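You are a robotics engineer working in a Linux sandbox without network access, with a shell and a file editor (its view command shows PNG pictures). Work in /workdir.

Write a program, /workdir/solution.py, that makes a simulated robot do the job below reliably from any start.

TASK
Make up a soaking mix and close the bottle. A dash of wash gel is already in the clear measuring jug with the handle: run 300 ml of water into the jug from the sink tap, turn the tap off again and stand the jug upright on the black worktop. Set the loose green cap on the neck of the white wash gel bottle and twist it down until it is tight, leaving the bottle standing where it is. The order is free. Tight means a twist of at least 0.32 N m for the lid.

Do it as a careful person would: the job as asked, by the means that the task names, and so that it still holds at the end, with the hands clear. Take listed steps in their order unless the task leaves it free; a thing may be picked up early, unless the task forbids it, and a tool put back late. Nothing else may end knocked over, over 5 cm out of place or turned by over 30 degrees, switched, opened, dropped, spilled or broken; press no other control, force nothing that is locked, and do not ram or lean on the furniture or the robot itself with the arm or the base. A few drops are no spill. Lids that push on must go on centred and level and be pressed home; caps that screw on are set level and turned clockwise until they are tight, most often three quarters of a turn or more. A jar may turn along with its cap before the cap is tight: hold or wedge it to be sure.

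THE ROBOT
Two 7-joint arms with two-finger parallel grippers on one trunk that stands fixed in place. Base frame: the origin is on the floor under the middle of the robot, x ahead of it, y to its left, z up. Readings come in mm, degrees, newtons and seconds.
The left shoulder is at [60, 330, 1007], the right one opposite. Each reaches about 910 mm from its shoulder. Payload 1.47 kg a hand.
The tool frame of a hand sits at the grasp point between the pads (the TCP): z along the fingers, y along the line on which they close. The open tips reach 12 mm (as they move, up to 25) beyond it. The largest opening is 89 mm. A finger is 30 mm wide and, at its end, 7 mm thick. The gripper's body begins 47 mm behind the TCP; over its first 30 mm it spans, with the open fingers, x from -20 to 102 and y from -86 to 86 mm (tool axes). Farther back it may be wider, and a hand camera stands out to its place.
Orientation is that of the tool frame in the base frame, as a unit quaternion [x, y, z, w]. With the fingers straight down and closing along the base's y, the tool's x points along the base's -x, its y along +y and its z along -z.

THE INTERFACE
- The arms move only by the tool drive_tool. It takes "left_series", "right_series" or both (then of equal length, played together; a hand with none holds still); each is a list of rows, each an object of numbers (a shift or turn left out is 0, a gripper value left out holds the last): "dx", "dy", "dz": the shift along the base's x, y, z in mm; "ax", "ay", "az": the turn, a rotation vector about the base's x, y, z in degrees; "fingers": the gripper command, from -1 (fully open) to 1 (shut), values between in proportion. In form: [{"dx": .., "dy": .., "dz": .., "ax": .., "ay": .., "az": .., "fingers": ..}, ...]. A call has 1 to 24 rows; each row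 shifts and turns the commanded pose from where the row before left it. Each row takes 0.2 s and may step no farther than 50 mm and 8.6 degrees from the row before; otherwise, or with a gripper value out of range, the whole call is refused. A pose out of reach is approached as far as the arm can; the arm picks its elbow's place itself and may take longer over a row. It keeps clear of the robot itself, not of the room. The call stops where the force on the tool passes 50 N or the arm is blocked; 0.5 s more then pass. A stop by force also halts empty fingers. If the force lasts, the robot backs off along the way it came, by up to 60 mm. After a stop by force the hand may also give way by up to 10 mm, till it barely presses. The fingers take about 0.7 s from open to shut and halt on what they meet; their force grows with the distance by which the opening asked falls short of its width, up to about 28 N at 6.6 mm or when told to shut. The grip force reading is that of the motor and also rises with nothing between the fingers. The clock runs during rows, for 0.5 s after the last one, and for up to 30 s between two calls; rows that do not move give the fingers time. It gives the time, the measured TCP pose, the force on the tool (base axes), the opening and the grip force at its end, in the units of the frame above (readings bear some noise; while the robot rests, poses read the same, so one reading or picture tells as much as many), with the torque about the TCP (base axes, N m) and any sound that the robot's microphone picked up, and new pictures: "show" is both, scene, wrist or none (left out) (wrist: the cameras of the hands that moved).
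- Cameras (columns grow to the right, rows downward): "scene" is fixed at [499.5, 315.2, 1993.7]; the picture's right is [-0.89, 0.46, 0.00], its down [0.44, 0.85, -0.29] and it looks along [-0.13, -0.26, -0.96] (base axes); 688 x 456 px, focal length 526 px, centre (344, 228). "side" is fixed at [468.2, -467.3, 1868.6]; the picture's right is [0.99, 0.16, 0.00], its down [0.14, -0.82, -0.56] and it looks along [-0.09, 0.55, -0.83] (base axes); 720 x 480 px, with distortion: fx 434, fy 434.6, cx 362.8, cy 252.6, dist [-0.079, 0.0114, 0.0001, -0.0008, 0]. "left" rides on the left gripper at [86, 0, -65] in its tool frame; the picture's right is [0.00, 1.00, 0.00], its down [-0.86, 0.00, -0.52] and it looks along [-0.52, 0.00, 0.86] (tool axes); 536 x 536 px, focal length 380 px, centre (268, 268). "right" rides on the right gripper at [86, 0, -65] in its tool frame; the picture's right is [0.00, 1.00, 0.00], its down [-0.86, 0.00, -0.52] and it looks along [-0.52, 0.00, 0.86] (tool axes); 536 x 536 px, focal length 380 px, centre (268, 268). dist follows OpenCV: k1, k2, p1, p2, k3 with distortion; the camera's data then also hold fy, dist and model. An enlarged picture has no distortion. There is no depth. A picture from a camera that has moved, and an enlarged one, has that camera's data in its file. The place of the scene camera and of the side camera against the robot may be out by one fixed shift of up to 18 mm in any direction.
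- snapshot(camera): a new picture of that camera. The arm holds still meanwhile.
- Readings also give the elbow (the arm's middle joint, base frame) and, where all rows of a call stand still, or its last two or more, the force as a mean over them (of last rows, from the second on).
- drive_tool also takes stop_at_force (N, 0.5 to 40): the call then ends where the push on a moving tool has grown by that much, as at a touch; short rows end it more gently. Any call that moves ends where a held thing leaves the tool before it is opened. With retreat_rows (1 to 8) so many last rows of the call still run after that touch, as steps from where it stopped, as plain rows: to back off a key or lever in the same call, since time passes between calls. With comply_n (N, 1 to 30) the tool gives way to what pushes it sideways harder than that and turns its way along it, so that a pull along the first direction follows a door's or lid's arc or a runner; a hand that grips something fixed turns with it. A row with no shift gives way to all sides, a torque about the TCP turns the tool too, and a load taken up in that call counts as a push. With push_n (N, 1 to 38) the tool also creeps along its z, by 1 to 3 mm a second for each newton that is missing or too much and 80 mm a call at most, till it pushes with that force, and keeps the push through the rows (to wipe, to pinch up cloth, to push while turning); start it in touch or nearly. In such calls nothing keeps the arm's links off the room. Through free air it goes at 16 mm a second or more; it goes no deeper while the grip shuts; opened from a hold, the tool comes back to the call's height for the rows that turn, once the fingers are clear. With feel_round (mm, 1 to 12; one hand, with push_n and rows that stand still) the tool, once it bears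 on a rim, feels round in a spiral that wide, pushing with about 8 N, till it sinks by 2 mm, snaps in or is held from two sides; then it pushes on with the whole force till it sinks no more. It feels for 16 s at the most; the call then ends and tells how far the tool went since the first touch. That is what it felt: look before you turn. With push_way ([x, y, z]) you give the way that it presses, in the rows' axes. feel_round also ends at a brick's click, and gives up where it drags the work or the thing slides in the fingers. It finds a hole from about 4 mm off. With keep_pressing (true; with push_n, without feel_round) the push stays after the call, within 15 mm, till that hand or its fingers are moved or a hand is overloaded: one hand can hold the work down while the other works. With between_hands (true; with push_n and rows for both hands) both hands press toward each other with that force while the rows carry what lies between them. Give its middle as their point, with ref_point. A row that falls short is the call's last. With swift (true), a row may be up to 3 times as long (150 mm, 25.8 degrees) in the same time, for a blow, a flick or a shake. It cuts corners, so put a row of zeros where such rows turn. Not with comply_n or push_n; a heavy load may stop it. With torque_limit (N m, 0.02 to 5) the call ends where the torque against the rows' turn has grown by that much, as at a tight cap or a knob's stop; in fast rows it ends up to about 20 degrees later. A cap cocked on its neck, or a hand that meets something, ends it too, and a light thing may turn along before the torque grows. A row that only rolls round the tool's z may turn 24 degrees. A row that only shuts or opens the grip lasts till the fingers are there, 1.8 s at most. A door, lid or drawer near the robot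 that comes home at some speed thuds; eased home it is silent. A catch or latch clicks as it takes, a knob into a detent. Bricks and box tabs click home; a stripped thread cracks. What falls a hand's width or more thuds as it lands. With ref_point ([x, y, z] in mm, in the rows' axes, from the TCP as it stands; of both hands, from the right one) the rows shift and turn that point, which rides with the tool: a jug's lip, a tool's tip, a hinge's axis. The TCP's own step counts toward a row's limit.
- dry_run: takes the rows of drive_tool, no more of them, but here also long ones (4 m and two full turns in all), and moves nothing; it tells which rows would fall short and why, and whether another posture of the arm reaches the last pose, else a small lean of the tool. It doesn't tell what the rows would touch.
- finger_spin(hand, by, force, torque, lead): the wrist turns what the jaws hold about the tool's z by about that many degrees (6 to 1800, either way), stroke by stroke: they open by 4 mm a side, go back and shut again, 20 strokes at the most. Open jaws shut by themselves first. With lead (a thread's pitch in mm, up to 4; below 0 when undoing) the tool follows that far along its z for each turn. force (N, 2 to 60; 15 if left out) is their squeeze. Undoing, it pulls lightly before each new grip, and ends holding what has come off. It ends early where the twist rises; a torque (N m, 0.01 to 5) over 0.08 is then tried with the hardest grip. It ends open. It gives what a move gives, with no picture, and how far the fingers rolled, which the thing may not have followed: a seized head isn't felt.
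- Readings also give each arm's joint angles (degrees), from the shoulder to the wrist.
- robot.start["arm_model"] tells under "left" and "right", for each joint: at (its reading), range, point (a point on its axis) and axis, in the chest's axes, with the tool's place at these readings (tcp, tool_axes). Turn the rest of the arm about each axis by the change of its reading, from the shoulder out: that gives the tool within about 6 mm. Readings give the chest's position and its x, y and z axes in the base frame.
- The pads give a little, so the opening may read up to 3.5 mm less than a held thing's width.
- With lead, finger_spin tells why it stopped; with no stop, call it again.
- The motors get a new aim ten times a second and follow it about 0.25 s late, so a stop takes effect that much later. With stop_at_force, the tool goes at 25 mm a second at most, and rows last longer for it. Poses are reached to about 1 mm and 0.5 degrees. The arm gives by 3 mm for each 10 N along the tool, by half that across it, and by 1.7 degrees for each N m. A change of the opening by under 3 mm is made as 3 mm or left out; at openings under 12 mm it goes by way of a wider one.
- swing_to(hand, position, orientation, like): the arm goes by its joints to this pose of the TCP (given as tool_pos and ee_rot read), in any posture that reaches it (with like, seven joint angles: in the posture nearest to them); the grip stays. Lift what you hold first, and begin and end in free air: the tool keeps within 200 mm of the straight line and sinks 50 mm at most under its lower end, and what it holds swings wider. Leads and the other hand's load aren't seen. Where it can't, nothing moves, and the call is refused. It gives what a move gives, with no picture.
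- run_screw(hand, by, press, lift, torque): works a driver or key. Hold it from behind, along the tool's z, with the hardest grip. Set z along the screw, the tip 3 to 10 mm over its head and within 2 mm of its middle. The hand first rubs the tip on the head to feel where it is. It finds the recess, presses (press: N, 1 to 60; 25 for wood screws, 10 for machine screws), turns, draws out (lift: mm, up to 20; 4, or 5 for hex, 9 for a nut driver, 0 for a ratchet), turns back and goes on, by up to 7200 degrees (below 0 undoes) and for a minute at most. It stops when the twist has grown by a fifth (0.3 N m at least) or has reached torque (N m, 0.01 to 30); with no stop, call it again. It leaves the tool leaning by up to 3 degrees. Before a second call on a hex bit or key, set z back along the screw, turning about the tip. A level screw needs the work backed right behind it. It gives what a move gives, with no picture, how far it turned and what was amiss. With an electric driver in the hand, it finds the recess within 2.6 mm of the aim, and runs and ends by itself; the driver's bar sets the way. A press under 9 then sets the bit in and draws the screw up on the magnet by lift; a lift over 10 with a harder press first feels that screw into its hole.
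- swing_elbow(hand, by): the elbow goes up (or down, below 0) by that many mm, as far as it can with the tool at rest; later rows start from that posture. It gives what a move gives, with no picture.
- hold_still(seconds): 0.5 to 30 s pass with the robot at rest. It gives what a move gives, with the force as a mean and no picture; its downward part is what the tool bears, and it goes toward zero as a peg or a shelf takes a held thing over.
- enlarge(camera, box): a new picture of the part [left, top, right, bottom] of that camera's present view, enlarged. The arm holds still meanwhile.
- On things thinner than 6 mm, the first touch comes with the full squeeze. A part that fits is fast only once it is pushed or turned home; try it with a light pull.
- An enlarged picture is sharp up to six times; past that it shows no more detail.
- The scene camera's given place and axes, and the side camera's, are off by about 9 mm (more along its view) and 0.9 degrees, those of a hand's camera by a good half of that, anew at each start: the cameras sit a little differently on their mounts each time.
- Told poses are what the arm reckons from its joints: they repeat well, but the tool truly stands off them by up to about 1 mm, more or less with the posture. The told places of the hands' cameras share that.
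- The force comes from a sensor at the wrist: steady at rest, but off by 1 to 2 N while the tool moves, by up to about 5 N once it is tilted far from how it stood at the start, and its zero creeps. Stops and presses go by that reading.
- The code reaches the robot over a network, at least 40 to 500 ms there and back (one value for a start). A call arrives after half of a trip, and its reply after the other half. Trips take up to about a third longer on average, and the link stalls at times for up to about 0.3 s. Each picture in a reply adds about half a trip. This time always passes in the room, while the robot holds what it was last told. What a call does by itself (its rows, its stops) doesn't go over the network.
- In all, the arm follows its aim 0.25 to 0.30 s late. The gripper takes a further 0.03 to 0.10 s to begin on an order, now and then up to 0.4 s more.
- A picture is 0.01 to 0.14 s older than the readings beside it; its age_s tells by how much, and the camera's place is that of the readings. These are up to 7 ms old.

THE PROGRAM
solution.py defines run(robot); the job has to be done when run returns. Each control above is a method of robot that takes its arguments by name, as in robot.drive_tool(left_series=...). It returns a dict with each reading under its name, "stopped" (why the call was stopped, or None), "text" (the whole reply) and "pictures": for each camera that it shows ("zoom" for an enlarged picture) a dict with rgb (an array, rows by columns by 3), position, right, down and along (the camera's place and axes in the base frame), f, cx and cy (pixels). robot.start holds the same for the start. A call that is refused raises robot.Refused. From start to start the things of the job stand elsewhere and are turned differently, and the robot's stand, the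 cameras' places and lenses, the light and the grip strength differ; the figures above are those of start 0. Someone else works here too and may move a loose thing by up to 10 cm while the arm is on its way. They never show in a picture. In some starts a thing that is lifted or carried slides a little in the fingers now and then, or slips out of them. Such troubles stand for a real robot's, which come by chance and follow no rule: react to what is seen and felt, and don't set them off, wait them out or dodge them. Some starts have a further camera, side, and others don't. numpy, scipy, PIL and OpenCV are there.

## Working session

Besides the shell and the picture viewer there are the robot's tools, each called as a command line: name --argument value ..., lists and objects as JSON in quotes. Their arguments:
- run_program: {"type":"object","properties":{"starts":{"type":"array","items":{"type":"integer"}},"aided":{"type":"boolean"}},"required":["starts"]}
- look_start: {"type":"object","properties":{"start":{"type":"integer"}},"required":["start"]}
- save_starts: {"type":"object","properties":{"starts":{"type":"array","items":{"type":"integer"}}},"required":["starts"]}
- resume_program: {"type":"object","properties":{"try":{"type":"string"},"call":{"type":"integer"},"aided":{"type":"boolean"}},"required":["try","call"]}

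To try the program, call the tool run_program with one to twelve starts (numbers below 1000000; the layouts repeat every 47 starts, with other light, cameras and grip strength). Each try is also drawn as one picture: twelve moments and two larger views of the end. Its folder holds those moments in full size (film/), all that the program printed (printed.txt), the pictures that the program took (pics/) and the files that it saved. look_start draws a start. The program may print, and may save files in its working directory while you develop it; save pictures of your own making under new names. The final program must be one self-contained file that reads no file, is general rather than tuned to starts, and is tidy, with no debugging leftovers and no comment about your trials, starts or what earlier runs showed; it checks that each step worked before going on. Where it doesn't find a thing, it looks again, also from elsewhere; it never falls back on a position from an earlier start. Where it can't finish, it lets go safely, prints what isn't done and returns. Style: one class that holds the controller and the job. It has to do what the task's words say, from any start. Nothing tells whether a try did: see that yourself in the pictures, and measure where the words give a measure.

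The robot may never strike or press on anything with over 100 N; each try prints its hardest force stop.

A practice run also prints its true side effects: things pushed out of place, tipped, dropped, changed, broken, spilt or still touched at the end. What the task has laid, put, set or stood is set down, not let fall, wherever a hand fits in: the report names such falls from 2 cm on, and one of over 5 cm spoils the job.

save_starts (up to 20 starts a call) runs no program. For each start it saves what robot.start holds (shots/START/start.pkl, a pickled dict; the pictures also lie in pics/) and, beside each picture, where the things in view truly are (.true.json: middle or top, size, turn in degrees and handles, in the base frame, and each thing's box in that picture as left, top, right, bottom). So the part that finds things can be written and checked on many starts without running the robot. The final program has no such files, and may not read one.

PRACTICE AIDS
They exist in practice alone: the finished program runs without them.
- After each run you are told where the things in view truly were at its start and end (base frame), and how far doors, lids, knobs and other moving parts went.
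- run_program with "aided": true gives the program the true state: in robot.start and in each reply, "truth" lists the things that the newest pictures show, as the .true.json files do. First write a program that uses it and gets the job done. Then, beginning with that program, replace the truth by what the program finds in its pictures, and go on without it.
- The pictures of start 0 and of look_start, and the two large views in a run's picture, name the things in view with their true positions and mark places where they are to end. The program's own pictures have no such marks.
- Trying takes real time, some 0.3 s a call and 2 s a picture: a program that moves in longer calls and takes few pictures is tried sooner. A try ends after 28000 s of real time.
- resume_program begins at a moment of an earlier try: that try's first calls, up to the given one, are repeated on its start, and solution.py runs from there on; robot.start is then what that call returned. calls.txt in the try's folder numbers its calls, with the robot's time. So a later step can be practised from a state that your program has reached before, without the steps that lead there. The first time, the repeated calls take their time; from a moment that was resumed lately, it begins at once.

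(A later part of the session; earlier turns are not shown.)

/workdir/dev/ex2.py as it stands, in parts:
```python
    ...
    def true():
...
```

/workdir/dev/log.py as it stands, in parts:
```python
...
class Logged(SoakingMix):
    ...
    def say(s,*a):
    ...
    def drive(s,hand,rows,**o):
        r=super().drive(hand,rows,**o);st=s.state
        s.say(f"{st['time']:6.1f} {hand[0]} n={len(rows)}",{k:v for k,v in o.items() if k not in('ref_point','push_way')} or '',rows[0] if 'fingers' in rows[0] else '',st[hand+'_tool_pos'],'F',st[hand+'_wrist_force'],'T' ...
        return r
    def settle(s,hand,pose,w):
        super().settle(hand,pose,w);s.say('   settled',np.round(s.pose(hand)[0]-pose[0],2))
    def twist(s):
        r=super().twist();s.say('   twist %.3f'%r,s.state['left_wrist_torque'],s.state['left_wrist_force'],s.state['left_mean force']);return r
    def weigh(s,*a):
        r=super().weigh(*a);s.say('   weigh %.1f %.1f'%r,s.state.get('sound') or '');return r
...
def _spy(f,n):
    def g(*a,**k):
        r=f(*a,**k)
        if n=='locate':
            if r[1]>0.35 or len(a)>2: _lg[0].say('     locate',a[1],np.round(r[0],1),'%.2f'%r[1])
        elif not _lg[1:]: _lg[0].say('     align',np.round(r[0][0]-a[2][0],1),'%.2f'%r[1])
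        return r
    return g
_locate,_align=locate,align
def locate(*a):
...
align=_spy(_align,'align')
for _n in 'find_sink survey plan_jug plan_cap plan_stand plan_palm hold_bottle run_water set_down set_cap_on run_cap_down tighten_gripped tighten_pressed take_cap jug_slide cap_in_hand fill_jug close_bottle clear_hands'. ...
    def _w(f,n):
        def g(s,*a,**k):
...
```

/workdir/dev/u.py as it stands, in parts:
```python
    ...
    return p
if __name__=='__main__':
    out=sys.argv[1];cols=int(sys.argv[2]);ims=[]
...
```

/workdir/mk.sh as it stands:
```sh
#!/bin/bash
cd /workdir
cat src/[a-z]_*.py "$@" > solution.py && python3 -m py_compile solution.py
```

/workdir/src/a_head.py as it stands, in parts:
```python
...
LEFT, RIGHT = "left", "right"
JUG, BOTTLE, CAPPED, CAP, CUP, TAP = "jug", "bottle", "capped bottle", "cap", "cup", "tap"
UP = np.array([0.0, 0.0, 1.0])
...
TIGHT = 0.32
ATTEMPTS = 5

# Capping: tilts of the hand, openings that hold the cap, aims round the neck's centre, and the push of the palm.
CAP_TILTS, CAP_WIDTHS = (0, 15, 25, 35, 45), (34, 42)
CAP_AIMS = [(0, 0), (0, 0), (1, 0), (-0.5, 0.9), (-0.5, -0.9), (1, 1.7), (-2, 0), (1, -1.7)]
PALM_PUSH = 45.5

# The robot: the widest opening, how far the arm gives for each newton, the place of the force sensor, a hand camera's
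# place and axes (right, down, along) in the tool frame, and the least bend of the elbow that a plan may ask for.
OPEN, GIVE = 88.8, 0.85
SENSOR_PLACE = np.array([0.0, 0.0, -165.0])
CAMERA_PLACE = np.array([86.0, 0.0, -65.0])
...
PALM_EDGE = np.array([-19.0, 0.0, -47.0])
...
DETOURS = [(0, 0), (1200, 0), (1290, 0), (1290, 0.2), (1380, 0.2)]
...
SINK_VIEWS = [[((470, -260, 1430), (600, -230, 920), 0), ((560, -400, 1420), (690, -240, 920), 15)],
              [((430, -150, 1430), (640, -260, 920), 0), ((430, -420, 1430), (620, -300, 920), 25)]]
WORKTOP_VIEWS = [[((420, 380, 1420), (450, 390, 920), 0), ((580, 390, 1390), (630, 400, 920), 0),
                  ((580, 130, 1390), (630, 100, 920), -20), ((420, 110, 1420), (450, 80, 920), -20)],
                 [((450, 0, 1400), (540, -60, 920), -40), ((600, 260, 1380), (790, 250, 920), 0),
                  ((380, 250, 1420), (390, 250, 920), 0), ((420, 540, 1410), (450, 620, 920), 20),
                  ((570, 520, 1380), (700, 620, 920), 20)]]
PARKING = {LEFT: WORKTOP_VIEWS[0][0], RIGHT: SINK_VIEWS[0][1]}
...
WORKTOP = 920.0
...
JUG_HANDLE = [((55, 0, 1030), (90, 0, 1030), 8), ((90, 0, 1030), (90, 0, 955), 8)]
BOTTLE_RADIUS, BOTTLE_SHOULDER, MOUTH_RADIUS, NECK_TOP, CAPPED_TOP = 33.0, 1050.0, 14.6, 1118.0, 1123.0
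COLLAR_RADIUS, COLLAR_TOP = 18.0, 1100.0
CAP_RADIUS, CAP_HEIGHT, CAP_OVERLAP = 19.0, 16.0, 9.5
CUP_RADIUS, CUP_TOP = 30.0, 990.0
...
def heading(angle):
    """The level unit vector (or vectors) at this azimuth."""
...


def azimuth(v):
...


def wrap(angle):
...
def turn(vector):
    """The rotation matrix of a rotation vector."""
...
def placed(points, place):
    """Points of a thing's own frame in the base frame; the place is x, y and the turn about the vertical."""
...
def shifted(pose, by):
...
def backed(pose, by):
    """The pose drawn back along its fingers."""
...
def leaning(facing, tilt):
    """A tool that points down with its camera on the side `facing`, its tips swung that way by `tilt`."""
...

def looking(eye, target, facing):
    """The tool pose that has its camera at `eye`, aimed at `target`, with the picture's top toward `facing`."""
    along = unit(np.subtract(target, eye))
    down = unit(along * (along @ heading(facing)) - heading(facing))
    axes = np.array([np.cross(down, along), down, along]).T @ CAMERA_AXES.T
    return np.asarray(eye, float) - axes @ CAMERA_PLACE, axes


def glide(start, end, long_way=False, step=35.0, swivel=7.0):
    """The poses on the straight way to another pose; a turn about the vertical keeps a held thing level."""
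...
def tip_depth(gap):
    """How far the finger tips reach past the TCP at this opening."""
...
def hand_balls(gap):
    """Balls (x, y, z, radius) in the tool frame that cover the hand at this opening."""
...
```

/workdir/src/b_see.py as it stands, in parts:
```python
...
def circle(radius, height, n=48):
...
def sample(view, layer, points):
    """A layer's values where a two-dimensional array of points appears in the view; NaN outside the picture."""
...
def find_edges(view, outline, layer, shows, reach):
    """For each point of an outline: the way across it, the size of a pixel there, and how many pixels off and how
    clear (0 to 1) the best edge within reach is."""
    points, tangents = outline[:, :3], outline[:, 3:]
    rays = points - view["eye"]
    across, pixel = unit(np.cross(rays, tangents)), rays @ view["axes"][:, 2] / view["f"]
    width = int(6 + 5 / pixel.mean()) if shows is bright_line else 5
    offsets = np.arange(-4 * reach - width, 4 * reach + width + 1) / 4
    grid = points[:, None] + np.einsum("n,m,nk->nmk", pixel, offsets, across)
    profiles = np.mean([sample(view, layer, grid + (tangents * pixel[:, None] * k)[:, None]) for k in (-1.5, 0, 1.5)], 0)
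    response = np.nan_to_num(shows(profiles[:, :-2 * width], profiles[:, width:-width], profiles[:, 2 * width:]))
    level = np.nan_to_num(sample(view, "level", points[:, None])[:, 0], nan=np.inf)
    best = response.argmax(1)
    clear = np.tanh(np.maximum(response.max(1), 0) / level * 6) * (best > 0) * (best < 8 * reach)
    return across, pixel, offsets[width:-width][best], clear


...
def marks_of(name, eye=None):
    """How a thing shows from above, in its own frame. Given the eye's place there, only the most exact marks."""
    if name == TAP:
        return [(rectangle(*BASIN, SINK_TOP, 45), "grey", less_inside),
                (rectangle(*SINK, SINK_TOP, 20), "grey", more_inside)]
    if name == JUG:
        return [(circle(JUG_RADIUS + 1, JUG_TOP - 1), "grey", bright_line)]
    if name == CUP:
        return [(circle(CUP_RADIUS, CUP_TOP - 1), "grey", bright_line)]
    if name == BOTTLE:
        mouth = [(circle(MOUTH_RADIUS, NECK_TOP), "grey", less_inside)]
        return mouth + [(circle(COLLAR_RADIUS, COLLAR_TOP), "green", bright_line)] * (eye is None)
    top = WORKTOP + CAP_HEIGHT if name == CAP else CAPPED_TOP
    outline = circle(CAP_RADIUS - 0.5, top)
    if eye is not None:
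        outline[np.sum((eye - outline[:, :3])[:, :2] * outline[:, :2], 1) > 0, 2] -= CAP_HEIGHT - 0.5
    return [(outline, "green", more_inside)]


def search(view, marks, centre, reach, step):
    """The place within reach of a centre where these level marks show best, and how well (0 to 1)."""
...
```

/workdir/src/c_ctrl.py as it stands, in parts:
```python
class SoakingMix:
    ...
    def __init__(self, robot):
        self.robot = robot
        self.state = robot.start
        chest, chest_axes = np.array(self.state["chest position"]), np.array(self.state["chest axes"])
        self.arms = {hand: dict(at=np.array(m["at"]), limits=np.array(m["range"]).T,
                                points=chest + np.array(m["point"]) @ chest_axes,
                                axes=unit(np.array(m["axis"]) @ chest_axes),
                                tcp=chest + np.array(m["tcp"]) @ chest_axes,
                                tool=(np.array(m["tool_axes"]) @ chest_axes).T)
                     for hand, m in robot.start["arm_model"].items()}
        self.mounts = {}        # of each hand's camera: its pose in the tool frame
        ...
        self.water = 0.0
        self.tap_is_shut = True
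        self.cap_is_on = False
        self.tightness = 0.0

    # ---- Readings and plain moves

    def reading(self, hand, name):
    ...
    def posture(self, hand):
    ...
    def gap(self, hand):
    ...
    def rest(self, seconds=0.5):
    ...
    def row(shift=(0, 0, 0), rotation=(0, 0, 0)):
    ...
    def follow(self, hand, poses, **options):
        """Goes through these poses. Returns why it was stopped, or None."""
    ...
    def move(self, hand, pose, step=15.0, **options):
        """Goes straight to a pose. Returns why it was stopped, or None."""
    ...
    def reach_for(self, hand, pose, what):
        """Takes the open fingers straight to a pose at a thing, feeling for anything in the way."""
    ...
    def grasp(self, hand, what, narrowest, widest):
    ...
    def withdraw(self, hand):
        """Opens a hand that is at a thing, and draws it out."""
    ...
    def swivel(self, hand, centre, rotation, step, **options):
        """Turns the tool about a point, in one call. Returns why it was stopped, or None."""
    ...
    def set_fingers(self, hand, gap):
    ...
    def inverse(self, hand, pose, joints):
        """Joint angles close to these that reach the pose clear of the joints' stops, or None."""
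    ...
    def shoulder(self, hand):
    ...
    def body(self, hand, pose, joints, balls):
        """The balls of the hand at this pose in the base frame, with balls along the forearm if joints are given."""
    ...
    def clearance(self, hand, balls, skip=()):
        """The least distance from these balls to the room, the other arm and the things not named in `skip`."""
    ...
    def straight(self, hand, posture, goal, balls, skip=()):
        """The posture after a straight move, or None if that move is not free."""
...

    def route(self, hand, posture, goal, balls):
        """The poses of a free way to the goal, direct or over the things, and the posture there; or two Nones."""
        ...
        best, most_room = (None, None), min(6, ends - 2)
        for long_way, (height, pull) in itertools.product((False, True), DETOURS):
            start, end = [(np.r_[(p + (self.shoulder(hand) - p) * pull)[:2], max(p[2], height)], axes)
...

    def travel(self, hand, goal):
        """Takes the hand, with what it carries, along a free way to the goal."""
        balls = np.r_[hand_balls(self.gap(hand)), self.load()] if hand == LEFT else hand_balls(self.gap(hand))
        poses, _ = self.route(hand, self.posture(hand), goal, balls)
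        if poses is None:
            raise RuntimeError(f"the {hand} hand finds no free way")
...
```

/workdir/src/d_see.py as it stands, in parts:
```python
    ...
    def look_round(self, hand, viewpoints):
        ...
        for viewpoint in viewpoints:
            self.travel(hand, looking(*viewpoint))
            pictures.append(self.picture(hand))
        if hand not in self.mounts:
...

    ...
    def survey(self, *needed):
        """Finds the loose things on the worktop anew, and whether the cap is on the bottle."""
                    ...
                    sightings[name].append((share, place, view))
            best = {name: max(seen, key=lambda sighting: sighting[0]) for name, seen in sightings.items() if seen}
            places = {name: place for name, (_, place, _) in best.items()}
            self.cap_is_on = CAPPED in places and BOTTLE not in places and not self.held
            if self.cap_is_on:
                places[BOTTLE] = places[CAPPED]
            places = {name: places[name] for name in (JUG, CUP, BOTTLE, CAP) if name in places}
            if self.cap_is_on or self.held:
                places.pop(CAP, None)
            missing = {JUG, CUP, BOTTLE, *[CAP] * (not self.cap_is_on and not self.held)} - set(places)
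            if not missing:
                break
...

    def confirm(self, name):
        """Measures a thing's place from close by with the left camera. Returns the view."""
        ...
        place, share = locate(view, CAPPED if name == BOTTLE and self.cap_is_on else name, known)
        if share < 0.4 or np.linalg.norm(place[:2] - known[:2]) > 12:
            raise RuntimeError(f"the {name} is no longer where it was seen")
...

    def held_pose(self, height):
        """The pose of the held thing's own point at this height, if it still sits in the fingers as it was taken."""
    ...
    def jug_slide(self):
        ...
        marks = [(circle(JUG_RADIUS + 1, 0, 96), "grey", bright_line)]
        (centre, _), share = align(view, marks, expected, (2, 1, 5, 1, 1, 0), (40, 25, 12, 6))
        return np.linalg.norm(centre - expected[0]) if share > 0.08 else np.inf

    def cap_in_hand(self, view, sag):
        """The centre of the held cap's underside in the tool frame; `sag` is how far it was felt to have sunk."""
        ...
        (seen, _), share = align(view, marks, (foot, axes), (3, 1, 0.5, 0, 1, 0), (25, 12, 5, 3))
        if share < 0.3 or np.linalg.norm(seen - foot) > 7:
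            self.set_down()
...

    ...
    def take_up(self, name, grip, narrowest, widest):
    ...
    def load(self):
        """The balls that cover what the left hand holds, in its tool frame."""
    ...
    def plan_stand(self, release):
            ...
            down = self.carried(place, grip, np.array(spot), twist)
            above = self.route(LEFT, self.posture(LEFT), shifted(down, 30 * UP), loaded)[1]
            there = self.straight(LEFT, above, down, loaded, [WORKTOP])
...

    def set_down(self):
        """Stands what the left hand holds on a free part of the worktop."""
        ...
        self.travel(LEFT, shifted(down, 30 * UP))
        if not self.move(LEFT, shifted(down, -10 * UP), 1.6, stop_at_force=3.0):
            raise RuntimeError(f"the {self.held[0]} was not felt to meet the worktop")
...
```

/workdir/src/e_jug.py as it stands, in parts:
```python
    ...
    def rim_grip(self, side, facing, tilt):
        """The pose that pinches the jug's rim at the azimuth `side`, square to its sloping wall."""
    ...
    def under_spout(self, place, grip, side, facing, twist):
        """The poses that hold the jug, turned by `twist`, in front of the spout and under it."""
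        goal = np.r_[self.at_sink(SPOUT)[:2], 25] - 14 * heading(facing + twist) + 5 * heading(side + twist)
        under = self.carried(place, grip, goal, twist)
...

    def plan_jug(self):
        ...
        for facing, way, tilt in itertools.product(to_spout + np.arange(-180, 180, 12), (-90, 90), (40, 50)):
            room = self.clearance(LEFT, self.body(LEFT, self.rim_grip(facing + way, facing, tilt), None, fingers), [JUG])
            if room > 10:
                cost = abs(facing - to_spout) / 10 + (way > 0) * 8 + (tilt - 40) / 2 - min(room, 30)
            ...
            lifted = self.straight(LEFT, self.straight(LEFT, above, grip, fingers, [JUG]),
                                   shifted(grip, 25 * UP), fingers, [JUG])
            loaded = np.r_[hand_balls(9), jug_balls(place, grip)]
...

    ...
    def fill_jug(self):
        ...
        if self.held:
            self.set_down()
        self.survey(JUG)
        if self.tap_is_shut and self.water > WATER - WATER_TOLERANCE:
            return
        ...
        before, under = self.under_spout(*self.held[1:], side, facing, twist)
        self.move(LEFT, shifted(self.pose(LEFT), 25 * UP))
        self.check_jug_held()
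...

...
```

View /tmp/a.png

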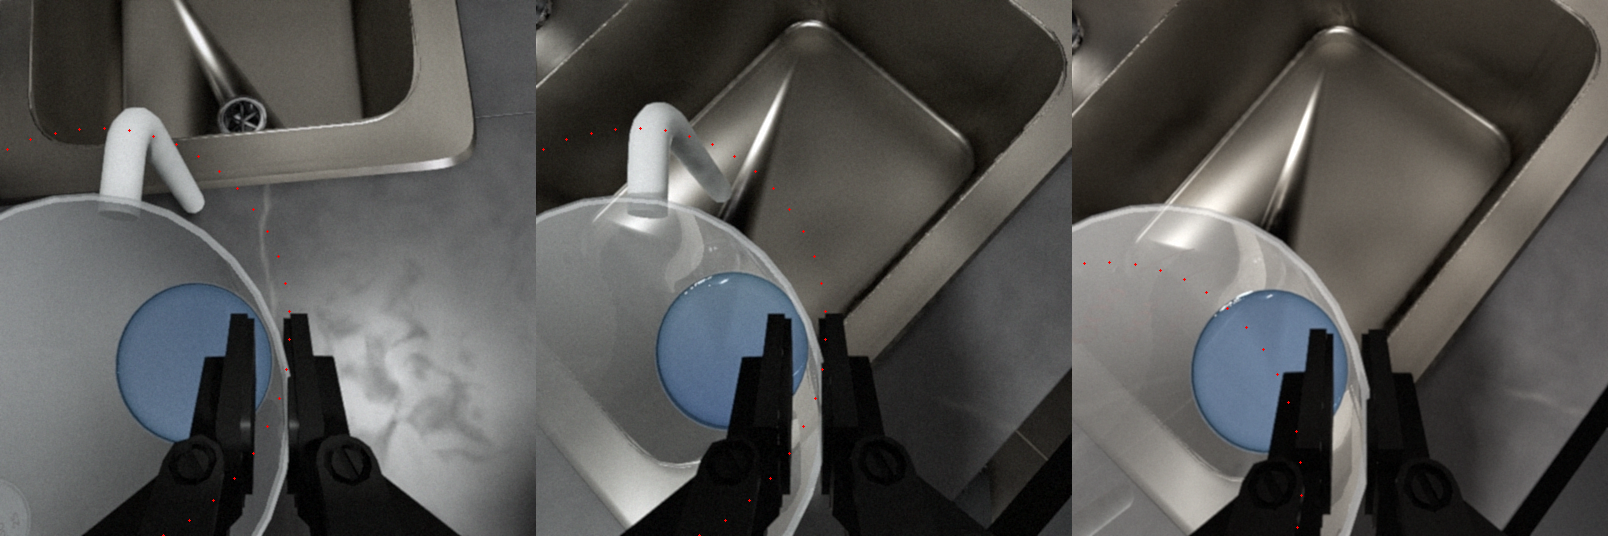

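```bash
cd /workdir && mkdir -p old/v1 && cp src/*.py old/v1/ && python3 - <<'E'
import re
def sub(f,a,b,cnt=1):
    s=open('src/'+f).read();assert s.count(a)>=1,(f,a);assert cnt!=1 or s.count(a)==1,(f,a,s.count(a))
    open('src/'+f,'w').write(s.replace(a,b))
sub('a_head.py','''ATTEMPTS = 5

# Capping: tilts of the hand, openings that hold the cap, aims round the neck's centre, and the push of the palm.
CAP_TILTS, CAP_WIDTHS = (0, 15, 25, 35, 45), (34, 42)
CAP_AIMS = [(0, 0), (0, 0), (1, 0), (-0.5, 0.9), (-0.5, -0.9), (1, 1.7), (-2, 0), (1, -1.7)]
PALM_PUSH = 45.5

# The robot: the widest opening, how far the arm gives for each newton, the place of the force sensor, a hand camera's
# place and axes (right, down, along) in the tool frame, and the least bend of the elbow that a plan may ask for.
OPEN, GIVE = 88.8, 0.85
''','''ATTEMPTS = 8
CARRY_HEIGHT = 32.0

# Capping: tilts of the hand, openings that hold the cap, and the opening that lets go of it. A bottle that only the
# worktop holds gets a part of the thread's three quarters of a turn from the fingers, and the rest from the palm.
CAP_TILTS, CAP_WIDTHS, CAP_RELEASE = (0, 15, 25, 35, 45), (34, 42), 52
FREE_TURN, PALM_PUSH = 225.0, 45.5

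# The robot: the widest opening, how far the arm gives for each newton and how far it may give at rest, the place of
# the force sensor, a hand camera's place and axes (right, down, along) in the tool frame, and the least bend of the
# elbow that a plan may ask for.
OPEN, GIVE, MOST_GIVE = 88.8, 0.85, 35.0
''')
sub('a_head.py','''BOTTLE_RADIUS, BOTTLE_SHOULDER, MOUTH_RADIUS, NECK_TOP, CAPPED_TOP = 33.0, 1050.0, 14.6, 1118.0, 1123.0
COLLAR_RADIUS, COLLAR_TOP = 18.0, 1100.0
''','''BOTTLE_RADIUS, BOTTLE_SHOULDER, COLLAR_RADIUS, COLLAR_TOP = 33.0, 1050.0, 18.0, 1100.0
MOUTH_RADIUS, NECK_RADIUS, NECK_TOP, CAPPED_TOP = 14.6, 15.4, 1118.0, 1123.0
''')
sub('b_see.py','''        mouth = [(circle(MOUTH_RADIUS, NECK_TOP), "grey", less_inside)]
        return mouth + [(circle(COLLAR_RADIUS, COLLAR_TOP), "green", bright_line)] * (eye is None)
''','''        mouth = circle(MOUTH_RADIUS, NECK_TOP), "grey", less_inside
        if eye is None:
            return [mouth, (circle(COLLAR_RADIUS, COLLAR_TOP), "green", bright_line)]
        return [mouth, (circle(NECK_RADIUS, NECK_TOP), "grey", bright_line)]
''')
sub('b_see.py','''    profiles = np.mean([sample(view, layer, grid + (tangents * pixel[:, None] * k)[:, None]) for k in (-1.5, 0, 1.5)], 0)
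''','''    along = (tangents * pixel[:, None])[:, None]
    profiles = np.mean([sample(view, layer, grid + k * along) for k in (-1.5, 0, 1.5)], 0)
''')
sub('c_ctrl.py','''        self.cap_is_on = False
        self.tightness = 0.0
''','''        self.cap_is_on = False
        self.cap_turn = 0.0     # how far the fingers have turned the cap since it was set on
        self.tightness = 0.0
''')
sub('c_ctrl.py','''    def route(self, hand, posture, goal, balls):''','''    def route(self, hand, posture, goal, balls, detours=DETOURS):''')
sub('c_ctrl.py','''itertools.product((False, True), DETOURS):''','''itertools.product((False, True), detours):''')
sub('c_ctrl.py','''    def travel(self, hand, goal):''','''    def travel(self, hand, goal, detours=DETOURS):''')
sub('c_ctrl.py','''self.route(hand, self.posture(hand), goal, balls)
''','''self.route(hand, self.posture(hand), goal, balls, detours)
''')
sub('d_see.py','''            self.travel(hand, looking(*viewpoint))
''','''            self.travel(hand, looking(*viewpoint), DETOURS[1:])
''')
sub('d_see.py','''            best = {name: max(seen, key=lambda sighting: sighting[0]) for name, seen in sightings.items() if seen}
            places = {name: place for name, (_, place, _) in best.items()}
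            self.cap_is_on = CAPPED in places and BOTTLE not in places and not self.held
            if self.cap_is_on:
                places[BOTTLE] = places[CAPPED]
            places = {name: places[name] for name in (JUG, CUP, BOTTLE, CAP) if name in places}
            if self.cap_is_on or self.held:
                places.pop(CAP, None)
            missing = {JUG, CUP, BOTTLE, *[CAP] * (not self.cap_is_on and not self.held)} - set(places)
''','''            best = {name: max(seen, key=lambda sighting: sighting[0], default=(0, None))
                    for name, seen in sightings.items()}
            self.cap_is_on = best[CAPPED][0] > best[BOTTLE][0] and not self.held
            if self.cap_is_on:
                best[BOTTLE] = best[CAPPED]
            standing = {JUG, CUP, BOTTLE} if self.cap_is_on or self.held else {JUG, CUP, BOTTLE, CAP}
            places = {name: best[name][1] for name in standing if best[name][0]}
            missing = standing - set(places)
''')
sub('d_see.py','''    def confirm(self, name):''','''    def confirm(self, name, within=12.0):''')
sub('d_see.py','''known[:2]) > 12:''','''known[:2]) > within:''')
sub('d_see.py','''(2, 1, 5, 1, 1, 0)''','''(2, 1, 5, 1, 2, 0)''')
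sub('d_see.py','''np.linalg.norm(seen - foot) > 7:''','''np.linalg.norm(seen - foot) > 6:''')
sub('d_see.py','''shifted(down, 30 * UP)''','''shifted(down, CARRY_HEIGHT * UP)''',2)
sub('d_see.py','''shifted(down, -10 * UP), 1.6,''','''shifted(down, -14 * UP), 2.0,''')
sub('e_jug.py','''[:2], 25] - 14''','''[:2], CARRY_HEIGHT] - 14''')
sub('e_jug.py','''shifted(grip, 25 * UP)''','''shifted(grip, CARRY_HEIGHT * UP)''')
sub('e_jug.py','''shifted(self.pose(LEFT), 25 * UP)''','''shifted(self.pose(LEFT), CARRY_HEIGHT * UP)''')
sub('e_jug.py','''        self.set_down()
        self.confirm(JUG)
''','''        self.set_down()
        self.confirm(JUG, 35.0)
''')
sub('e_jug.py','''            room = self.clearance(LEFT, self.body(LEFT, self.rim_grip(facing + way, facing, tilt), None, fingers), [JUG])
''','''            grip = self.rim_grip(facing + way, facing, tilt)
            room = self.clearance(LEFT, self.body(LEFT, grip, None, fingers), [JUG])
''')
E
cat > src/f_cap.py <<'E'

    # ---- Setting the cap on

    @staticmethod
    def cap_grip(foot, facing, tilt):
        """The pose that holds a cap whose underside is centred at `foot`, the fingers ending just short of that."""
        axes, inset = leaning(facing, tilt), min(tilt / 3, 8.0)
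        rise = 2.5 + (16 - inset) * np.sin(np.radians(tilt))
        return foot + rise * UP - axes @ (-inset, 0, tip_depth(2 * CAP_RADIUS)), axes

    def neck(self, depth=0.0):
        return placed((0, 0, NECK_TOP - depth), self.places[BOTTLE])

    def over_neck(self, facing, tilt):
        """The pose from which the left camera sees the bottle's neck past a held cap."""
        return self.cap_grip(self.neck() + 32 * UP - 50 * heading(facing), facing, tilt)

    def plan_neck(self, posture, tilts, strokes):
        """The facing and tilt in which the left hand gets to the neck, and the stroke that it can turn there."""
        outward, fingers = azimuth(self.neck() - self.shoulder(LEFT)), hand_balls(CAP_RELEASE)
        for tilt, stroke, aside in itertools.product(tilts, strokes, (0, 40, -40, 80, -80)):
            facing = outward + aside + stroke / 2
            first, last = (self.cap_grip(self.neck(CAP_OVERLAP), f, tilt) for f in (facing, facing - stroke))
            there = self.route(LEFT, posture, self.over_neck(facing, tilt), fingers)[1]
            for pose in (shifted(first, 40 * UP), first, last, shifted(last, 40 * UP)):
                there = self.straight(LEFT, there, pose, fingers, [BOTTLE])
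            if there:
                return facing, tilt, stroke
        return None

    def plan_cap(self):
        """The facing and tilt of a grip on the loose cap that also serves on the neck."""
        foot, fingers = placed((0, 0, WORKTOP), self.places[CAP]), hand_balls(58)
        outward = azimuth(foot - self.shoulder(LEFT))
        tilts = [tilt for tilt in CAP_TILTS if self.plan_neck(self.posture(LEFT), [tilt], [0])]
        for least_room, tilt, aside in itertools.product((20, 8), tilts, sorted(range(-165, 181, 15), key=abs)):
            grip = self.cap_grip(foot, outward + aside, tilt)
            if self.clearance(LEFT, self.body(LEFT, grip, None, fingers), [CAP, WORKTOP]) < least_room:
                continue
            above = self.route(LEFT, self.posture(LEFT), backed(grip, 60), fingers)[1]
            if self.straight(LEFT, above, grip, fingers, [CAP, WORKTOP]) and self.plan_neck(above, [tilt], [0]):
                return outward + aside, tilt
        raise RuntimeError("no grip on the cap takes it to the bottle")

    def take_cap(self):
        facing, tilt = self.plan_cap()
        self.set_fingers(LEFT, 58)
        self.travel(LEFT, backed(self.cap_grip(placed((0, 0, WORKTOP), self.places[CAP]), facing, tilt), 60))
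        self.confirm(CAP)
        self.take_up(CAP, self.cap_grip(placed((0, 0, WORKTOP), self.places[CAP]), facing, tilt), *CAP_WIDTHS)
        self.move(LEFT, backed(self.pose(LEFT), 60))
        self.check_cap_held()

    def check_cap_held(self):
        if self.gap(LEFT) < 2:
            self.held = None
            raise RuntimeError("the cap has slipped from the fingers")

    def feel_for_neck(self, on_rim, facing):
        """Lowers the cap again and again, each time where the neck most likely is, for as long as it meets the rim at
        the level that is expected. Returns how far below that level it last touched."""
        grid = np.mgrid[-4:4.1:0.25, -4:4.1:0.25].reshape(2, -1).T
        offsets, chances = grid @ heading(facing + np.array([0, 90])), np.exp(-grid ** 2 @ (0.25, 0.5))
        for _ in range(12):
            aim = shifted(on_rim, offsets[chances.argmax()])
            self.settle(LEFT, shifted(aim, 4 * UP), 0.6)
            self.move(LEFT, shifted(aim, -(CAP_OVERLAP + 8) * UP), 1.1, stop_at_force=2.0)
            touch = self.pose(LEFT)[0] - on_rim[0]
            if abs(touch[2]) > 2:
                break
            chances *= 1 - 0.9 * np.exp(-np.sum((offsets - touch)[:, :2] ** 2, 1) / 1.3)
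            self.move(LEFT, shifted(self.pose(LEFT), 4 * UP))
        return -touch[2]

    def set_cap_on(self):
        """Sets the held cap over the neck and lets go. A touch at an odd level tells that it slid in the fingers."""
        plan = self.plan_neck(self.posture(LEFT), [np.degrees(np.arccos(-self.held[2][1][2, 2]))], [0])
        sag = 0.0
        for _ in range(5 if plan else 0):
            facing, tilt, _ = plan
            self.travel(LEFT, self.over_neck(facing, tilt))
            self.check_cap_held()
            foot, axes = self.cap_in_hand(self.confirm(BOTTLE), sag), leaning(facing, tilt)
            on_rim = self.neck() - axes @ foot, axes
            way = glide(self.pose(LEFT), shifted(on_rim, 20 * UP), step=15.0)
            if self.follow(LEFT, way + [shifted(on_rim, z * UP) for z in (15, 11, 8, 6, 4, 4)], stop_at_force=3.0):
                sunk = on_rim[0][2] - self.pose(LEFT)[0][2]
            else:
                sunk = self.feel_for_neck(on_rim, facing)
            self.check_cap_held()
            if abs(sunk - CAP_OVERLAP) < 3:
                self.held, self.cap_is_on, self.cap_turn = None, True, 0.0
                self.ways_out[LEFT] = CAP_RELEASE, 45 * UP
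                self.withdraw(LEFT)
                return
            self.move(LEFT, shifted(on_rim, 28 * UP), 5.0)
            if not 2 < abs(sunk) < CAP_OVERLAP:
                break
            sag -= sunk
        self.set_down()
        raise RuntimeError("the cap does not go over the neck")

    # ---- Screwing the cap down

    def plan_strokes(self):
        plan = self.plan_neck(self.posture(LEFT), CAP_TILTS, (100, 70, 45))
        if plan is None:
            raise RuntimeError("the left hand cannot turn at the bottle's neck")
        return plan

    def bottle_grip(self, facing, tilt, short):
        return self.neck(NECK_TOP - BOTTLE_SHOULDER + 18) - short * heading(facing), leaning(facing, tilt)

    def hold_bottle(self):
        """Takes the standing bottle by its body with the right hand. Returns False if it is out of reach."""
        outward, fingers, grips = azimuth(self.neck() - self.shoulder(RIGHT)), hand_balls(OPEN), []
        for aside, tilt, short in itertools.product(range(-90, 91, 6), (90, 84), (3, 11)):
            grip = self.bottle_grip(outward + aside, tilt, short)
            bodies = [self.body(RIGHT, backed(grip, back), None, fingers) for back in (0, 35, 70)]
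            room = self.clearance(RIGHT, np.concatenate(bodies), [BOTTLE])
            if room > 12 and np.linalg.norm(grip[0] - self.shoulder(RIGHT)) < 910:
                grips.append((abs(aside) / 10 + (90 - tilt + short) / 2 - min(room, 30), outward + aside, tilt, short))
        for _, *choice in sorted(grips)[:40]:
            grip = self.bottle_grip(*choice)
            there = self.route(RIGHT, self.posture(RIGHT), backed(grip, 70), fingers)[1]
            if self.straight(RIGHT, there, grip, fingers, [BOTTLE]):
                self.set_fingers(RIGHT, OPEN)
                self.travel(RIGHT, backed(grip, 70))
                self.confirm(BOTTLE)
                self.reach_for(RIGHT, self.bottle_grip(*choice), BOTTLE)
                self.set_fingers(RIGHT, 2 * BOTTLE_RADIUS + 6)
                self.grasp(RIGHT, BOTTLE, 2 * BOTTLE_RADIUS - 6, 2 * BOTTLE_RADIUS + 6)
                return True
        return False

    def grip_cap(self, facing, tilt):
        """Takes the fingers round the cap on the neck to this facing, and grips it."""
        self.set_fingers(LEFT, CAP_RELEASE)
        self.swivel(LEFT, self.neck(), UP * wrap(facing - azimuth(self.pose(LEFT)[1][:, 0])), 8.0)
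        self.settle(LEFT, self.cap_grip(self.neck(CAP_OVERLAP + 1), facing, tilt), 1.0)
        self.grasp(LEFT, CAP, *CAP_WIDTHS)

    def wrench(self):
        """The force on the resting left tool, and the torque that resists its clockwise turn about the bottle's axis.
        The torque is rid of the noise that the force reading adds to it."""
        self.rest()
        force, mean = self.reading(LEFT, "wrist_force"), self.reading(LEFT, "mean force")
        place, axes = self.pose(LEFT)
        shares = np.cross(place - self.neck(), mean) + np.cross(axes @ SENSOR_PLACE, mean - force)
        return mean, (self.reading(LEFT, "wrist_torque") + shares / 1000)[2]

    def run_cap_down(self, facing, tilt, stroke, push, limit, total):
        """Turns the cap clockwise under a push, stroke by stroke, till it has made the total turn or the torque stops
        it twice in one place. Returns whether it was stopped."""
        left, was_stopped = 0.0, False
        while self.cap_turn < total - 10:
            if left < 15:
                self.grip_cap(facing, tilt)
                left = min(stroke, total - self.cap_turn)
            start = azimuth(self.pose(LEFT)[1][:, 0])
            self.drive(LEFT, [self.row(-UP * push * GIVE / 2)] * 2)
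            stopped = self.swivel(LEFT, self.neck(), -UP * left, 4.5, torque_limit=limit)
            step = wrap(start - azimuth(self.pose(LEFT)[1][:, 0]))
            if stopped and was_stopped and step < 14:
                return True
            if not stopped:
                self.drive(LEFT, [self.row(UP * push * GIVE)])
            self.cap_turn, left, was_stopped = self.cap_turn + step, left - step, stopped
        return False

    def tighten_gripped(self, facing, tilt, stroke):
        """Screws down the cap of the held bottle, at last in small steps. Returns the twist that it took."""
        if not self.run_cap_down(facing, tilt, stroke, 4.0, 0.12, self.cap_turn + 540):
            raise RuntimeError("the cap does not meet its seat")
        self.grip_cap(facing, tilt)
        slack = twist = self.wrench()[1]
        for _ in range(12):
            self.swivel(LEFT, self.neck(), -UP * 3.5, 4.0)
            twist = self.wrench()[1]
            if twist - slack > 1.4 * TIGHT:
                break
        self.set_fingers(LEFT, CAP_RELEASE)
        return twist - self.wrench()[1]

    def palm_pose(self, facing, tilt):
        axes = leaning(facing, tilt)
        return self.neck(NECK_TOP - CAPPED_TOP) - axes @ PALM_EDGE, axes

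    def plan_palm(self):
        """The facing and tilt from which the open hand can turn with its palm's edge on the cap, and its stroke."""
        outward, fingers = azimuth(self.neck() - self.shoulder(LEFT)), hand_balls(OPEN)
        for tilt, stroke, aside in itertools.product((12, 22, 32), (84, 49), (0, 30, -30, 60, -60)):
            facing = outward + aside + stroke / 2
            first, last = self.palm_pose(facing, tilt), self.palm_pose(facing - stroke, tilt)
            there = self.route(LEFT, self.posture(LEFT), shifted(first, 80 * UP), fingers)[1]
            for pose in (first, last, shifted(last, 80 * UP)):
                there = self.straight(LEFT, there, pose, fingers, [BOTTLE])
            if there:
                return facing, tilt, stroke
        raise RuntimeError("the palm does not get onto the cap")

    def palm_stroke(self, stroke):
        """Presses the palm straight down on the cap and turns it in steps. Where the arm gives too far to keep up the
        whole push at rest, each step dips to it. The worktop's hold grows with the push, and so does the twist that a
        slipping bottle passes on to the cap. Returns that twist, or 0 if the cap has not been on its seat for long."""
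        force, torque = bias, slack = self.wrench()
        aim, twists = self.pose(LEFT)[0][2], []
        for _ in range(60):
            push, given = force - bias, self.pose(LEFT)[0][2] - aim
            deeper = min((PALM_PUSH - push[2]) * GIVE * 0.85, MOST_GIVE - given, 12)
            rows = [self.row(np.r_[push[:2] * 0.2, -deeper] / 2)] * 2
            turning = deeper < 2 and push[2] > PALM_PUSH / 2 and np.hypot(*push[:2]) < 3
            if turning:
                dip = UP * max(given * (PALM_PUSH / push[2] - 1) - deeper, 0) / 2
                rows += [self.row(-dip)] * 2 + [self.row(rotation=-2 * UP)] * 3 + [self.row(dip, -0.5 * UP)] * 2
            stopped = self.drive(LEFT, rows, ref_point=(self.pose(LEFT)[1] @ PALM_EDGE).tolist())
            force, torque = self.wrench()
            aim, stroke = self.pose(LEFT)[0][2] if stopped else aim - deeper, stroke - 7 * turning
            if turning and not stopped and (twists or torque - slack > TIGHT / 2):
                twists.append((torque - slack) * max(PALM_PUSH / (force - bias)[2], 1))
            if stroke <= 0 or len(twists) > 4 or len(twists) > 2 and max(twists) > 1.1 * TIGHT:
                break
        self.drive(LEFT, [self.row(UP * (self.pose(LEFT)[0][2] - aim) / 4)] * 4)
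        return max(twists) if len(twists) > 2 else 0.0

    def tighten_pressed(self, facing, tilt, stroke):
        """Screws down the cap of a bottle that the worktop holds under the hand's push. Returns the twist it took."""
        self.run_cap_down(facing, tilt, stroke, 12.0, 0.09, FREE_TURN)
        for _ in range(6):
            self.withdraw(LEFT)
            self.set_fingers(LEFT, OPEN)
            facing, tilt, stroke = self.plan_palm()
            self.travel(LEFT, shifted(self.palm_pose(facing, tilt), 80 * UP))
            self.confirm(BOTTLE)
            self.reach_for(LEFT, shifted(self.palm_pose(facing, tilt), 5 * UP), BOTTLE)
            twist = self.palm_stroke(stroke)
            if twist:
                return twist
        raise RuntimeError("the cap does not meet its seat")

    def close_bottle(self):
        """Sets the cap on and screws it tight, with the bottle in the right hand where that reaches it."""
        self.survey(BOTTLE, CAP)
        if not self.cap_is_on:
            if not self.held:
                self.take_cap()
            self.set_cap_on()
        self.set_fingers(LEFT, CAP_RELEASE)
        facing, tilt, stroke = self.plan_strokes()
        self.travel(LEFT, self.over_neck(facing, tilt))
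        self.confirm(BOTTLE)
        bottle_is_held = self.hold_bottle()
        if bottle_is_held:
            facing, tilt, stroke = self.plan_strokes()
            self.travel(LEFT, self.over_neck(facing, tilt))
            self.confirm(BOTTLE)
        grip = self.cap_grip(self.neck(CAP_OVERLAP + 1), facing, tilt)
        self.move(LEFT, shifted(grip, 40 * UP))
        self.reach_for(LEFT, grip, CAP)
        twist = (self.tighten_gripped if bottle_is_held else self.tighten_pressed)(facing, tilt, stroke)
        self.withdraw(LEFT)
        self.withdraw(RIGHT)
        self.confirm(BOTTLE)
        self.tightness = max(self.tightness, twist)
        if twist < TIGHT:
            raise RuntimeError(f"the cap took a twist of only {twist:.2f} N m")

    # ---- The job

    def attempt(self, step, attempts=ATTEMPTS):
        """Runs a step till it works, freeing the hands after each failure. Returns whether it worked."""
        for _ in range(attempts):
            try:
                step()
                return True
            except (RuntimeError, self.robot.Refused) as trouble:
                print(f"{step.__name__}: {trouble}")
                self.withdraw(RIGHT)
                self.withdraw(LEFT)
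        return False

    def clear_hands(self):
        if self.held:
            self.set_down()
        for hand in (RIGHT, LEFT):
            self.travel(hand, looking(*PARKING[hand]))

    def run(self):
        undone = ["the water", "the cap"]
        if self.attempt(self.find_sink):
            for part, step in zip(undone.copy(), (self.fill_jug, self.close_bottle)):
                if self.attempt(step):
                    undone.remove(part)
                self.attempt(self.clear_hands, 2)
        print(f"Water in the jug: {self.water:.0f} ml. Twist on the cap: {self.tightness:.2f} N m.")
        if not self.tap_is_shut:
            undone.append("shutting the tap")
        if undone:
            print("Not done:", ", ".join(undone))
E
python3 - <<'E'
s=open('/workdir/dev/log.py').read()
s=s.replace('''    def twist(s):
        r=super().twist();s.say('   twist %.3f'%r,s.state['left_wrist_torque'],s.state['left_wrist_force'],s.state['left_mean force']);return r
''','''    def wrench(s):
        r=super().wrench();s.say('   wrench %.3f'%r[1],r[0]);return r
''')
s=s.replace("tighten_pressed take_cap","tighten_pressed palm_stroke feel_for_neck plan_strokes take_cap").replace("        return g\n    if hasattr","        g.__name__=n\n        return g\n    if hasattr")
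open('/workdir/dev/log.py','w').write(s)
E
./mk.sh && awk 'length>120{print FILENAME": "FNR}' src/*.py; ls shots | tr '\n' ' '; ls shots/1 shots/1/pics; python3 -c "
import json,glob
print(open(glob.glob('/workdir/shots/1/pics/*scene.true.json')[0]).read()[:1500])"
```

```text
0 1 10 11 12 13 14 15 16 17 18 19 2 3 4 5 6 7 8 9 shots/1:
pics
start.pkl

shots/1/pics:
000_left.json
000_left.png
000_left.true.json
000_right.json
000_right.png
000_right.true.json
000_scene.json
000_scene.png
000_scene.true.json
000_side.json
000_side.png
000_side.true.json
{"time_s": 0.0, "things": [{"name": "measuring jug", "centre": [577.0, 69.0, 985.0], "size": [151.0, 107.0, 130.0], "yaw": -10.0, "tilt": 0, "foot_top_z": [920.0, 1050.0], "box": [296, 232, 379, 334]}, {"name": "black worktop", "top": [630.0, 650.0, 920.0], "size": [1240.0, 540.0], "yaw": -90.0}, {"name": "wash gel bottle", "centre": [588.0, 476.0, 1019.0], "size": [66.0, 66.0, 198.0], "yaw": 172.0, "tilt": 0, "foot_top_z": [920.0, 1118.0], "box": [107, 319, 184, 456]}]}
```

```bash
cd /workdir && cat > /tmp/lay.py <<'E'
import json,glob,re,numpy as np,pickle
out={}
for s in range(20):
    T={}
    for f in glob.glob(f'/workdir/shots/{s}/pics/*.true.json'):
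        for t in json.load(open(f))['things']: T[t['name']]=t
    for f in glob.glob(f'/workdir/runs/0*_start{s}/log.json'):
        for l in json.load(open(f)):
            for t in l.get('truth') or []:
                if t['name']=='lid' and t['centre'][2]<930 and 'lid' not in T: T['lid']=t
    cup=None
    for f in sorted(glob.glob(f'/workdir/runs/0*_start{s}/log.txt')):
        m=re.search(r"'cup': \[([-\d.]+), ([-\d.]+)",open(f).read())
        if m: cup=[round(float(m[1])),round(float(m[2]))]
    g=lambda n:[int(v) for v in T[n].get('centre',T[n].get('top'))[:2]] if n in T else None
    print(s,'top',g('black worktop'),T.get('black worktop',{}).get('yaw'),'tap',g('sink tap'),'jug',g('measuring jug'),T.get('measuring jug',{}).get('yaw'),'bot',g('wash gel bottle'),'cap',g('lid'),'cup',cup)
E
python3 /tmp/lay.py
```

```text
0 top [580, 650] -90.0 tap None jug [523, 69] 83.0 bot [402, 340] cap [520, 350] cup [564, 200]
1 top [630, 650] -90.0 tap None jug [577, 69] -10.0 bot [588, 476] cap [570, 350] cup [829, 199]
2 top [630, 650] -90.0 tap None jug [519, 112] -168.0 bot [578, 263] cap [570, 350] cup [750, 256]
3 top [580, 700] -90.0 tap None jug [508, 117] 59.0 bot [625, 461] cap [520, 400] cup [815, 252]
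4 top [680, 600] -90.0 tap None jug [579, 36] 37.0 bot [508, 296] cap [620, 300] cup None
5 top None None tap None jug [494, 7] -65.0 bot [520, 167] cap None cup None
6 top [630, 700] -90.0 tap None jug [610, 103] -96.0 bot [699, 413] cap [570, 400] cup [751, 215]
7 top None None tap None jug [353, 121] 87.0 bot [435, 445] cap [520, 300] cup None
8 top [630, 650] -90.0 tap None jug [448, 74] 98.0 bot [580, 55] cap [570, 350] cup None
9 top None None tap None jug [595, 75] -20.0 bot [445, 351] cap None cup None
10 top None None tap None jug [573, 5] 120.0 bot [546, 389] cap [570, 300] cup None
11 top None None tap None jug [636, 12] 146.0 bot [333, 4] cap [520, 300] cup None
12 top None None tap None jug [639, 65] -115.0 bot [671, 341] cap [570, 350] cup None
13 top [630, 650] -90.0 tap None jug [393, 69] 90.0 bot [472, 211] cap [570, 350] cup None
14 top None None tap None jug [688, -35] -82.0 bot [607, 131] cap [520, 300] cup None
15 top [680, 600] -90.0 tap None jug [786, -1] 97.0 bot [475, 213] cap None cup None
16 top None None tap None jug [468, 177] -87.0 bot [600, 263] cap [520, 300] cup None
17 top [630, 600] -90.0 tap None jug [441, -11] -11.0 bot [461, 306] cap [570, 300] cup None
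18 top None None tap None jug [723, 50] 37.0 bot [717, 407] cap [570, 350] cup [852, 199]
19 top None None tap None jug [385, -4] 175.0 bot [491, 144] cap [520, 300] cup None
```

```bash
cd /workdir && cat > dev/fake.py <<'E'
import sys,pickle,glob,io,contextlib
exec(''.join(open(f).read() for f in sorted(glob.glob('/workdir/src/[a-z]_*.py'))))
class R:
    class Refused(Exception): pass
class Fake(SoakingMix):
    def __init__(s,true,start):
        r=R();r.start=pickle.load(open(f'/workdir/shots/{start}/start.pkl','rb'));r.start.pop('pictures');r.start['stopped']=None
        super().__init__(r);s.true=true;s.notes=[];s.on=False;s.dist=0;s.minroom=99
    def rest(s,*a): pass
    def drive(s,hand,rows,ref_point=None,**o):
        (p,a),q=s.posture(hand);ref=np.zeros(3) if ref_point is None else np.array(ref_point)@a
        for r in rows:
            if 'fingers' in r: s.state[hand+'_finger_gap']=(1-r['fingers'])*OPEN/2;continue
            c=p+a@ref+[r['dx'],r['dy'],r['dz']];a=turn([r['ax'],r['ay'],r['az']])@a;p1=c-a@ref
            if s.held and s.held[0]==JUG and hand==LEFT: s.dist+=np.linalg.norm(p1-p)
            p=p1;q1=s.inverse(hand,(p,a),q)
            if q1 is None: s.notes.append('IK!'+sys._getframe(2).f_code.co_name+'/'+sys._getframe(3).f_code.co_name)
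            else: q=q1
        s.state.update({hand+'_tool_pos':p,hand+'_ee_rot':Rotation.from_matrix(a).as_quat(),hand+'_joint angles':q})
        return 'touch' if o.get('stop_at_force')==3.0 and sys._getframe(3).f_code.co_name=='set_down' else None
    def find_sink(s):
        for v in SINK_VIEWS[0]: s.travel(RIGHT,looking(*v),DETOURS[1:])
        s.places[TAP]=s.true[TAP].copy()
    def survey(s,*n):
        for v in WORKTOP_VIEWS[0]: s.travel(LEFT,looking(*v),DETOURS[1:])
        if len(s.places)==1: s.places={k:v.copy() for k,v in s.true.items()}
    def confirm(s,*a): pass
    def jug_slide(s): return 0
    def cap_in_hand(s,v,sag): return (s.held_pose(WORKTOP)[0]-s.pose(LEFT)[0])@s.pose(LEFT)[1]
    def grasp(s,hand,w,a,b): s.state[hand+'_finger_gap']=(a+b)/2
    def run_water(s): s.water=300
    def feel_for_neck(s,on,f):
        s.move(LEFT,shifted(on,-CAP_OVERLAP*UP));return CAP_OVERLAP
    def run_cap_down(s,facing,tilt,stroke,*a):
        s.grip_cap(facing,tilt);s.swivel(LEFT,s.neck(),-UP*stroke,4.5);s.notes.append(f'turn t{tilt} s{stroke}');return True
    def wrench(s): return np.zeros(3),0
    def tighten_gripped(s,*a):
        super().tighten_gripped(*a);s.notes.append('held');return .5
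    def palm_stroke(s,stroke):
        s.swivel(LEFT,s.neck(),-UP*stroke,4.5);s.notes.append(f'palm t{np.degrees(np.arccos(-s.pose(LEFT)[1][2,2])):.0f} s{stroke} R{np.linalg.norm(s.neck(86)-s.shoulder(RIGHT)):.0f}');return .5
    def plan_cap(s):
        r=super().plan_cap();s.notes.append(f'cap t{r[1]}');return r
    def plan_jug(s):
        r=super().plan_jug();s.notes.append(f'jug t{r[2]}');return r
    def attempt(s,step,attempts=2): return super().attempt(step,2)
def layout(seed):
    g=np.random.default_rng(seed)
    tap=np.array([g.choice([740,790,840]),g.choice([-276,-226,-176]),0.])
    while True:
        t={TAP:tap,CAP:tap+(-220,576,0),JUG:tap+(g.uniform(-400,-10),g.uniform(245,450),g.uniform(-180,180)),
           BOTTLE:tap+(g.uniform(-410,-60),g.uniform(275,710),0),CUP:tap+(g.uniform(-250,80),g.uniform(300,560),0)}
        d=lambda a,b:np.linalg.norm((t[a]-t[b])[:2])
        h=t[JUG][:2]+heading(t[JUG][2])[:2]*85
        if d(JUG,BOTTLE)>125 and d(JUG,CAP)>110 and d(JUG,CUP)>115 and d(BOTTLE,CAP)>80 and d(CUP,CAP)>80 and d(CUP,BOTTLE)>95 and all(np.linalg.norm(h-t[k][:2])>60 for k in(BOTTLE,CAP,CUP)): return t
def one(seed):
    t=layout(seed);s=Fake(t,seed%20);b=io.StringIO();t0=time.process_time()
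    with contextlib.redirect_stdout(b): s.run()
    msg=[l for l in b.getvalue().splitlines() if not l.startswith('Water')]
    return seed,{k[:3]:np.rint(v).astype(int).tolist()[:2+(k==JUG)] for k,v in t.items()},list(dict.fromkeys(s.notes)),list(dict.fromkeys(msg)),round(s.dist),round(time.process_time()-t0,1)
if __name__=='__main__':
    from multiprocessing import Pool
    with Pool(2) as p: res=p.map(one,range(int(sys.argv[1]),int(sys.argv[2])),1)
    pickle.dump(res,open('/tmp/fake.pkl','wb'))
    import collections,re
    print(collections.Counter(re.sub(r' R\d+','',n) for r in res for n in r[2]).most_common())
    print('dist',np.percentile([r[4] for r in res],[10,50,90,100]),'cpu',np.percentile([r[5] for r in res],[50,90,100]))
    for r in res:
        if r[3] or any('IK' in n or 'R' in n and int(n.split('R')[1])<880 for n in r[2]): print(*r)
E
time OMP_NUM_THREADS=1 OPENBLAS_NUM_THREADS=1 python3 dev/fake.py 0 100
```

```text
<string>:916: RuntimeWarning: invalid value encountered in arccos
numpy/linalg/_linalg.py:2431: RuntimeWarning: invalid value encountered in det
  r = _umath_linalg.det(a, signature=signature)
<string>:916: RuntimeWarning: invalid value encountered in arccos
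numpy/linalg/_linalg.py:2431: RuntimeWarning: invalid value encountered in det
  r = _umath_linalg.det(a, signature=signature)
multiprocessing.pool.RemoteTraceback: 
"""
Traceback (most recent call last):
  File "/workdir/dev/fake.py", line 57, in one
    with contextlib.redirect_stdout(b): s.run()
                                        ~~~~~^^
  File "<string>", line 1131, in run
  File "/workdir/dev/fake.py", line 45, in attempt
    def attempt(s,step,attempts=2): return super().attempt(step,2)
                                           ~~~~~~~~~~~~~~~^^^^^^^^
  File "<string>", line 1113, in attempt
  File "<string>", line 1086, in close_bottle
  File "<string>", line 916, in set_cap_on
  File "<string>", line 863, in plan_neck
  File "<string>", line 538, in route
  File "<string>", line 145, in glide
  File "scipy/spatial/transform/_rotation.pyx", line 1159, in scipy.spatial.transform._rotation.Rotation.from_matrix
numpy.linalg.LinAlgError: SVD did not converge
"""

The above exception was the direct cause of the following exception:

Traceback (most recent call last):
  File "/workdir/dev/fake.py", line 62, in <module>
    with Pool(2) as p: res=p.map(one,range(int(sys.argv[1]),int(sys.argv[2])),1)
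                           ~~~~~^^^^^^^^^^^^^^^^^^^^^^^^^^^^^^^^^^^^^^^^^^^^^^^^
numpy.linalg.LinAlgError: SVD did not converge

real	2m42.740s
user	5m18.619s
sys	0m0.350s
```

```bash
cd /workdir && python3 - <<'E'
s=open('src/f_cap.py').read()
s=s.replace("[np.degrees(np.arccos(-self.held[2][1][2, 2]))], [0])","[tilt_of(self.held[2])], [0])")
open('src/f_cap.py','w').write(s)
s=open('src/a_head.py').read()
s=s.replace('''def looking(eye''','''def tilt_of(pose):
    return float(np.degrees(np.arctan2(pose[1][2, 0], -pose[1][2, 2])))


def looking(eye''')
open('src/a_head.py','w').write(s)
E
./mk.sh dev/log.py && (OMP_NUM_THREADS=1 OPENBLAS_NUM_THREADS=1 nohup python3 dev/fake.py 0 160 > /tmp/fake.out 2>&1 &)
```

```text
(no output)
```

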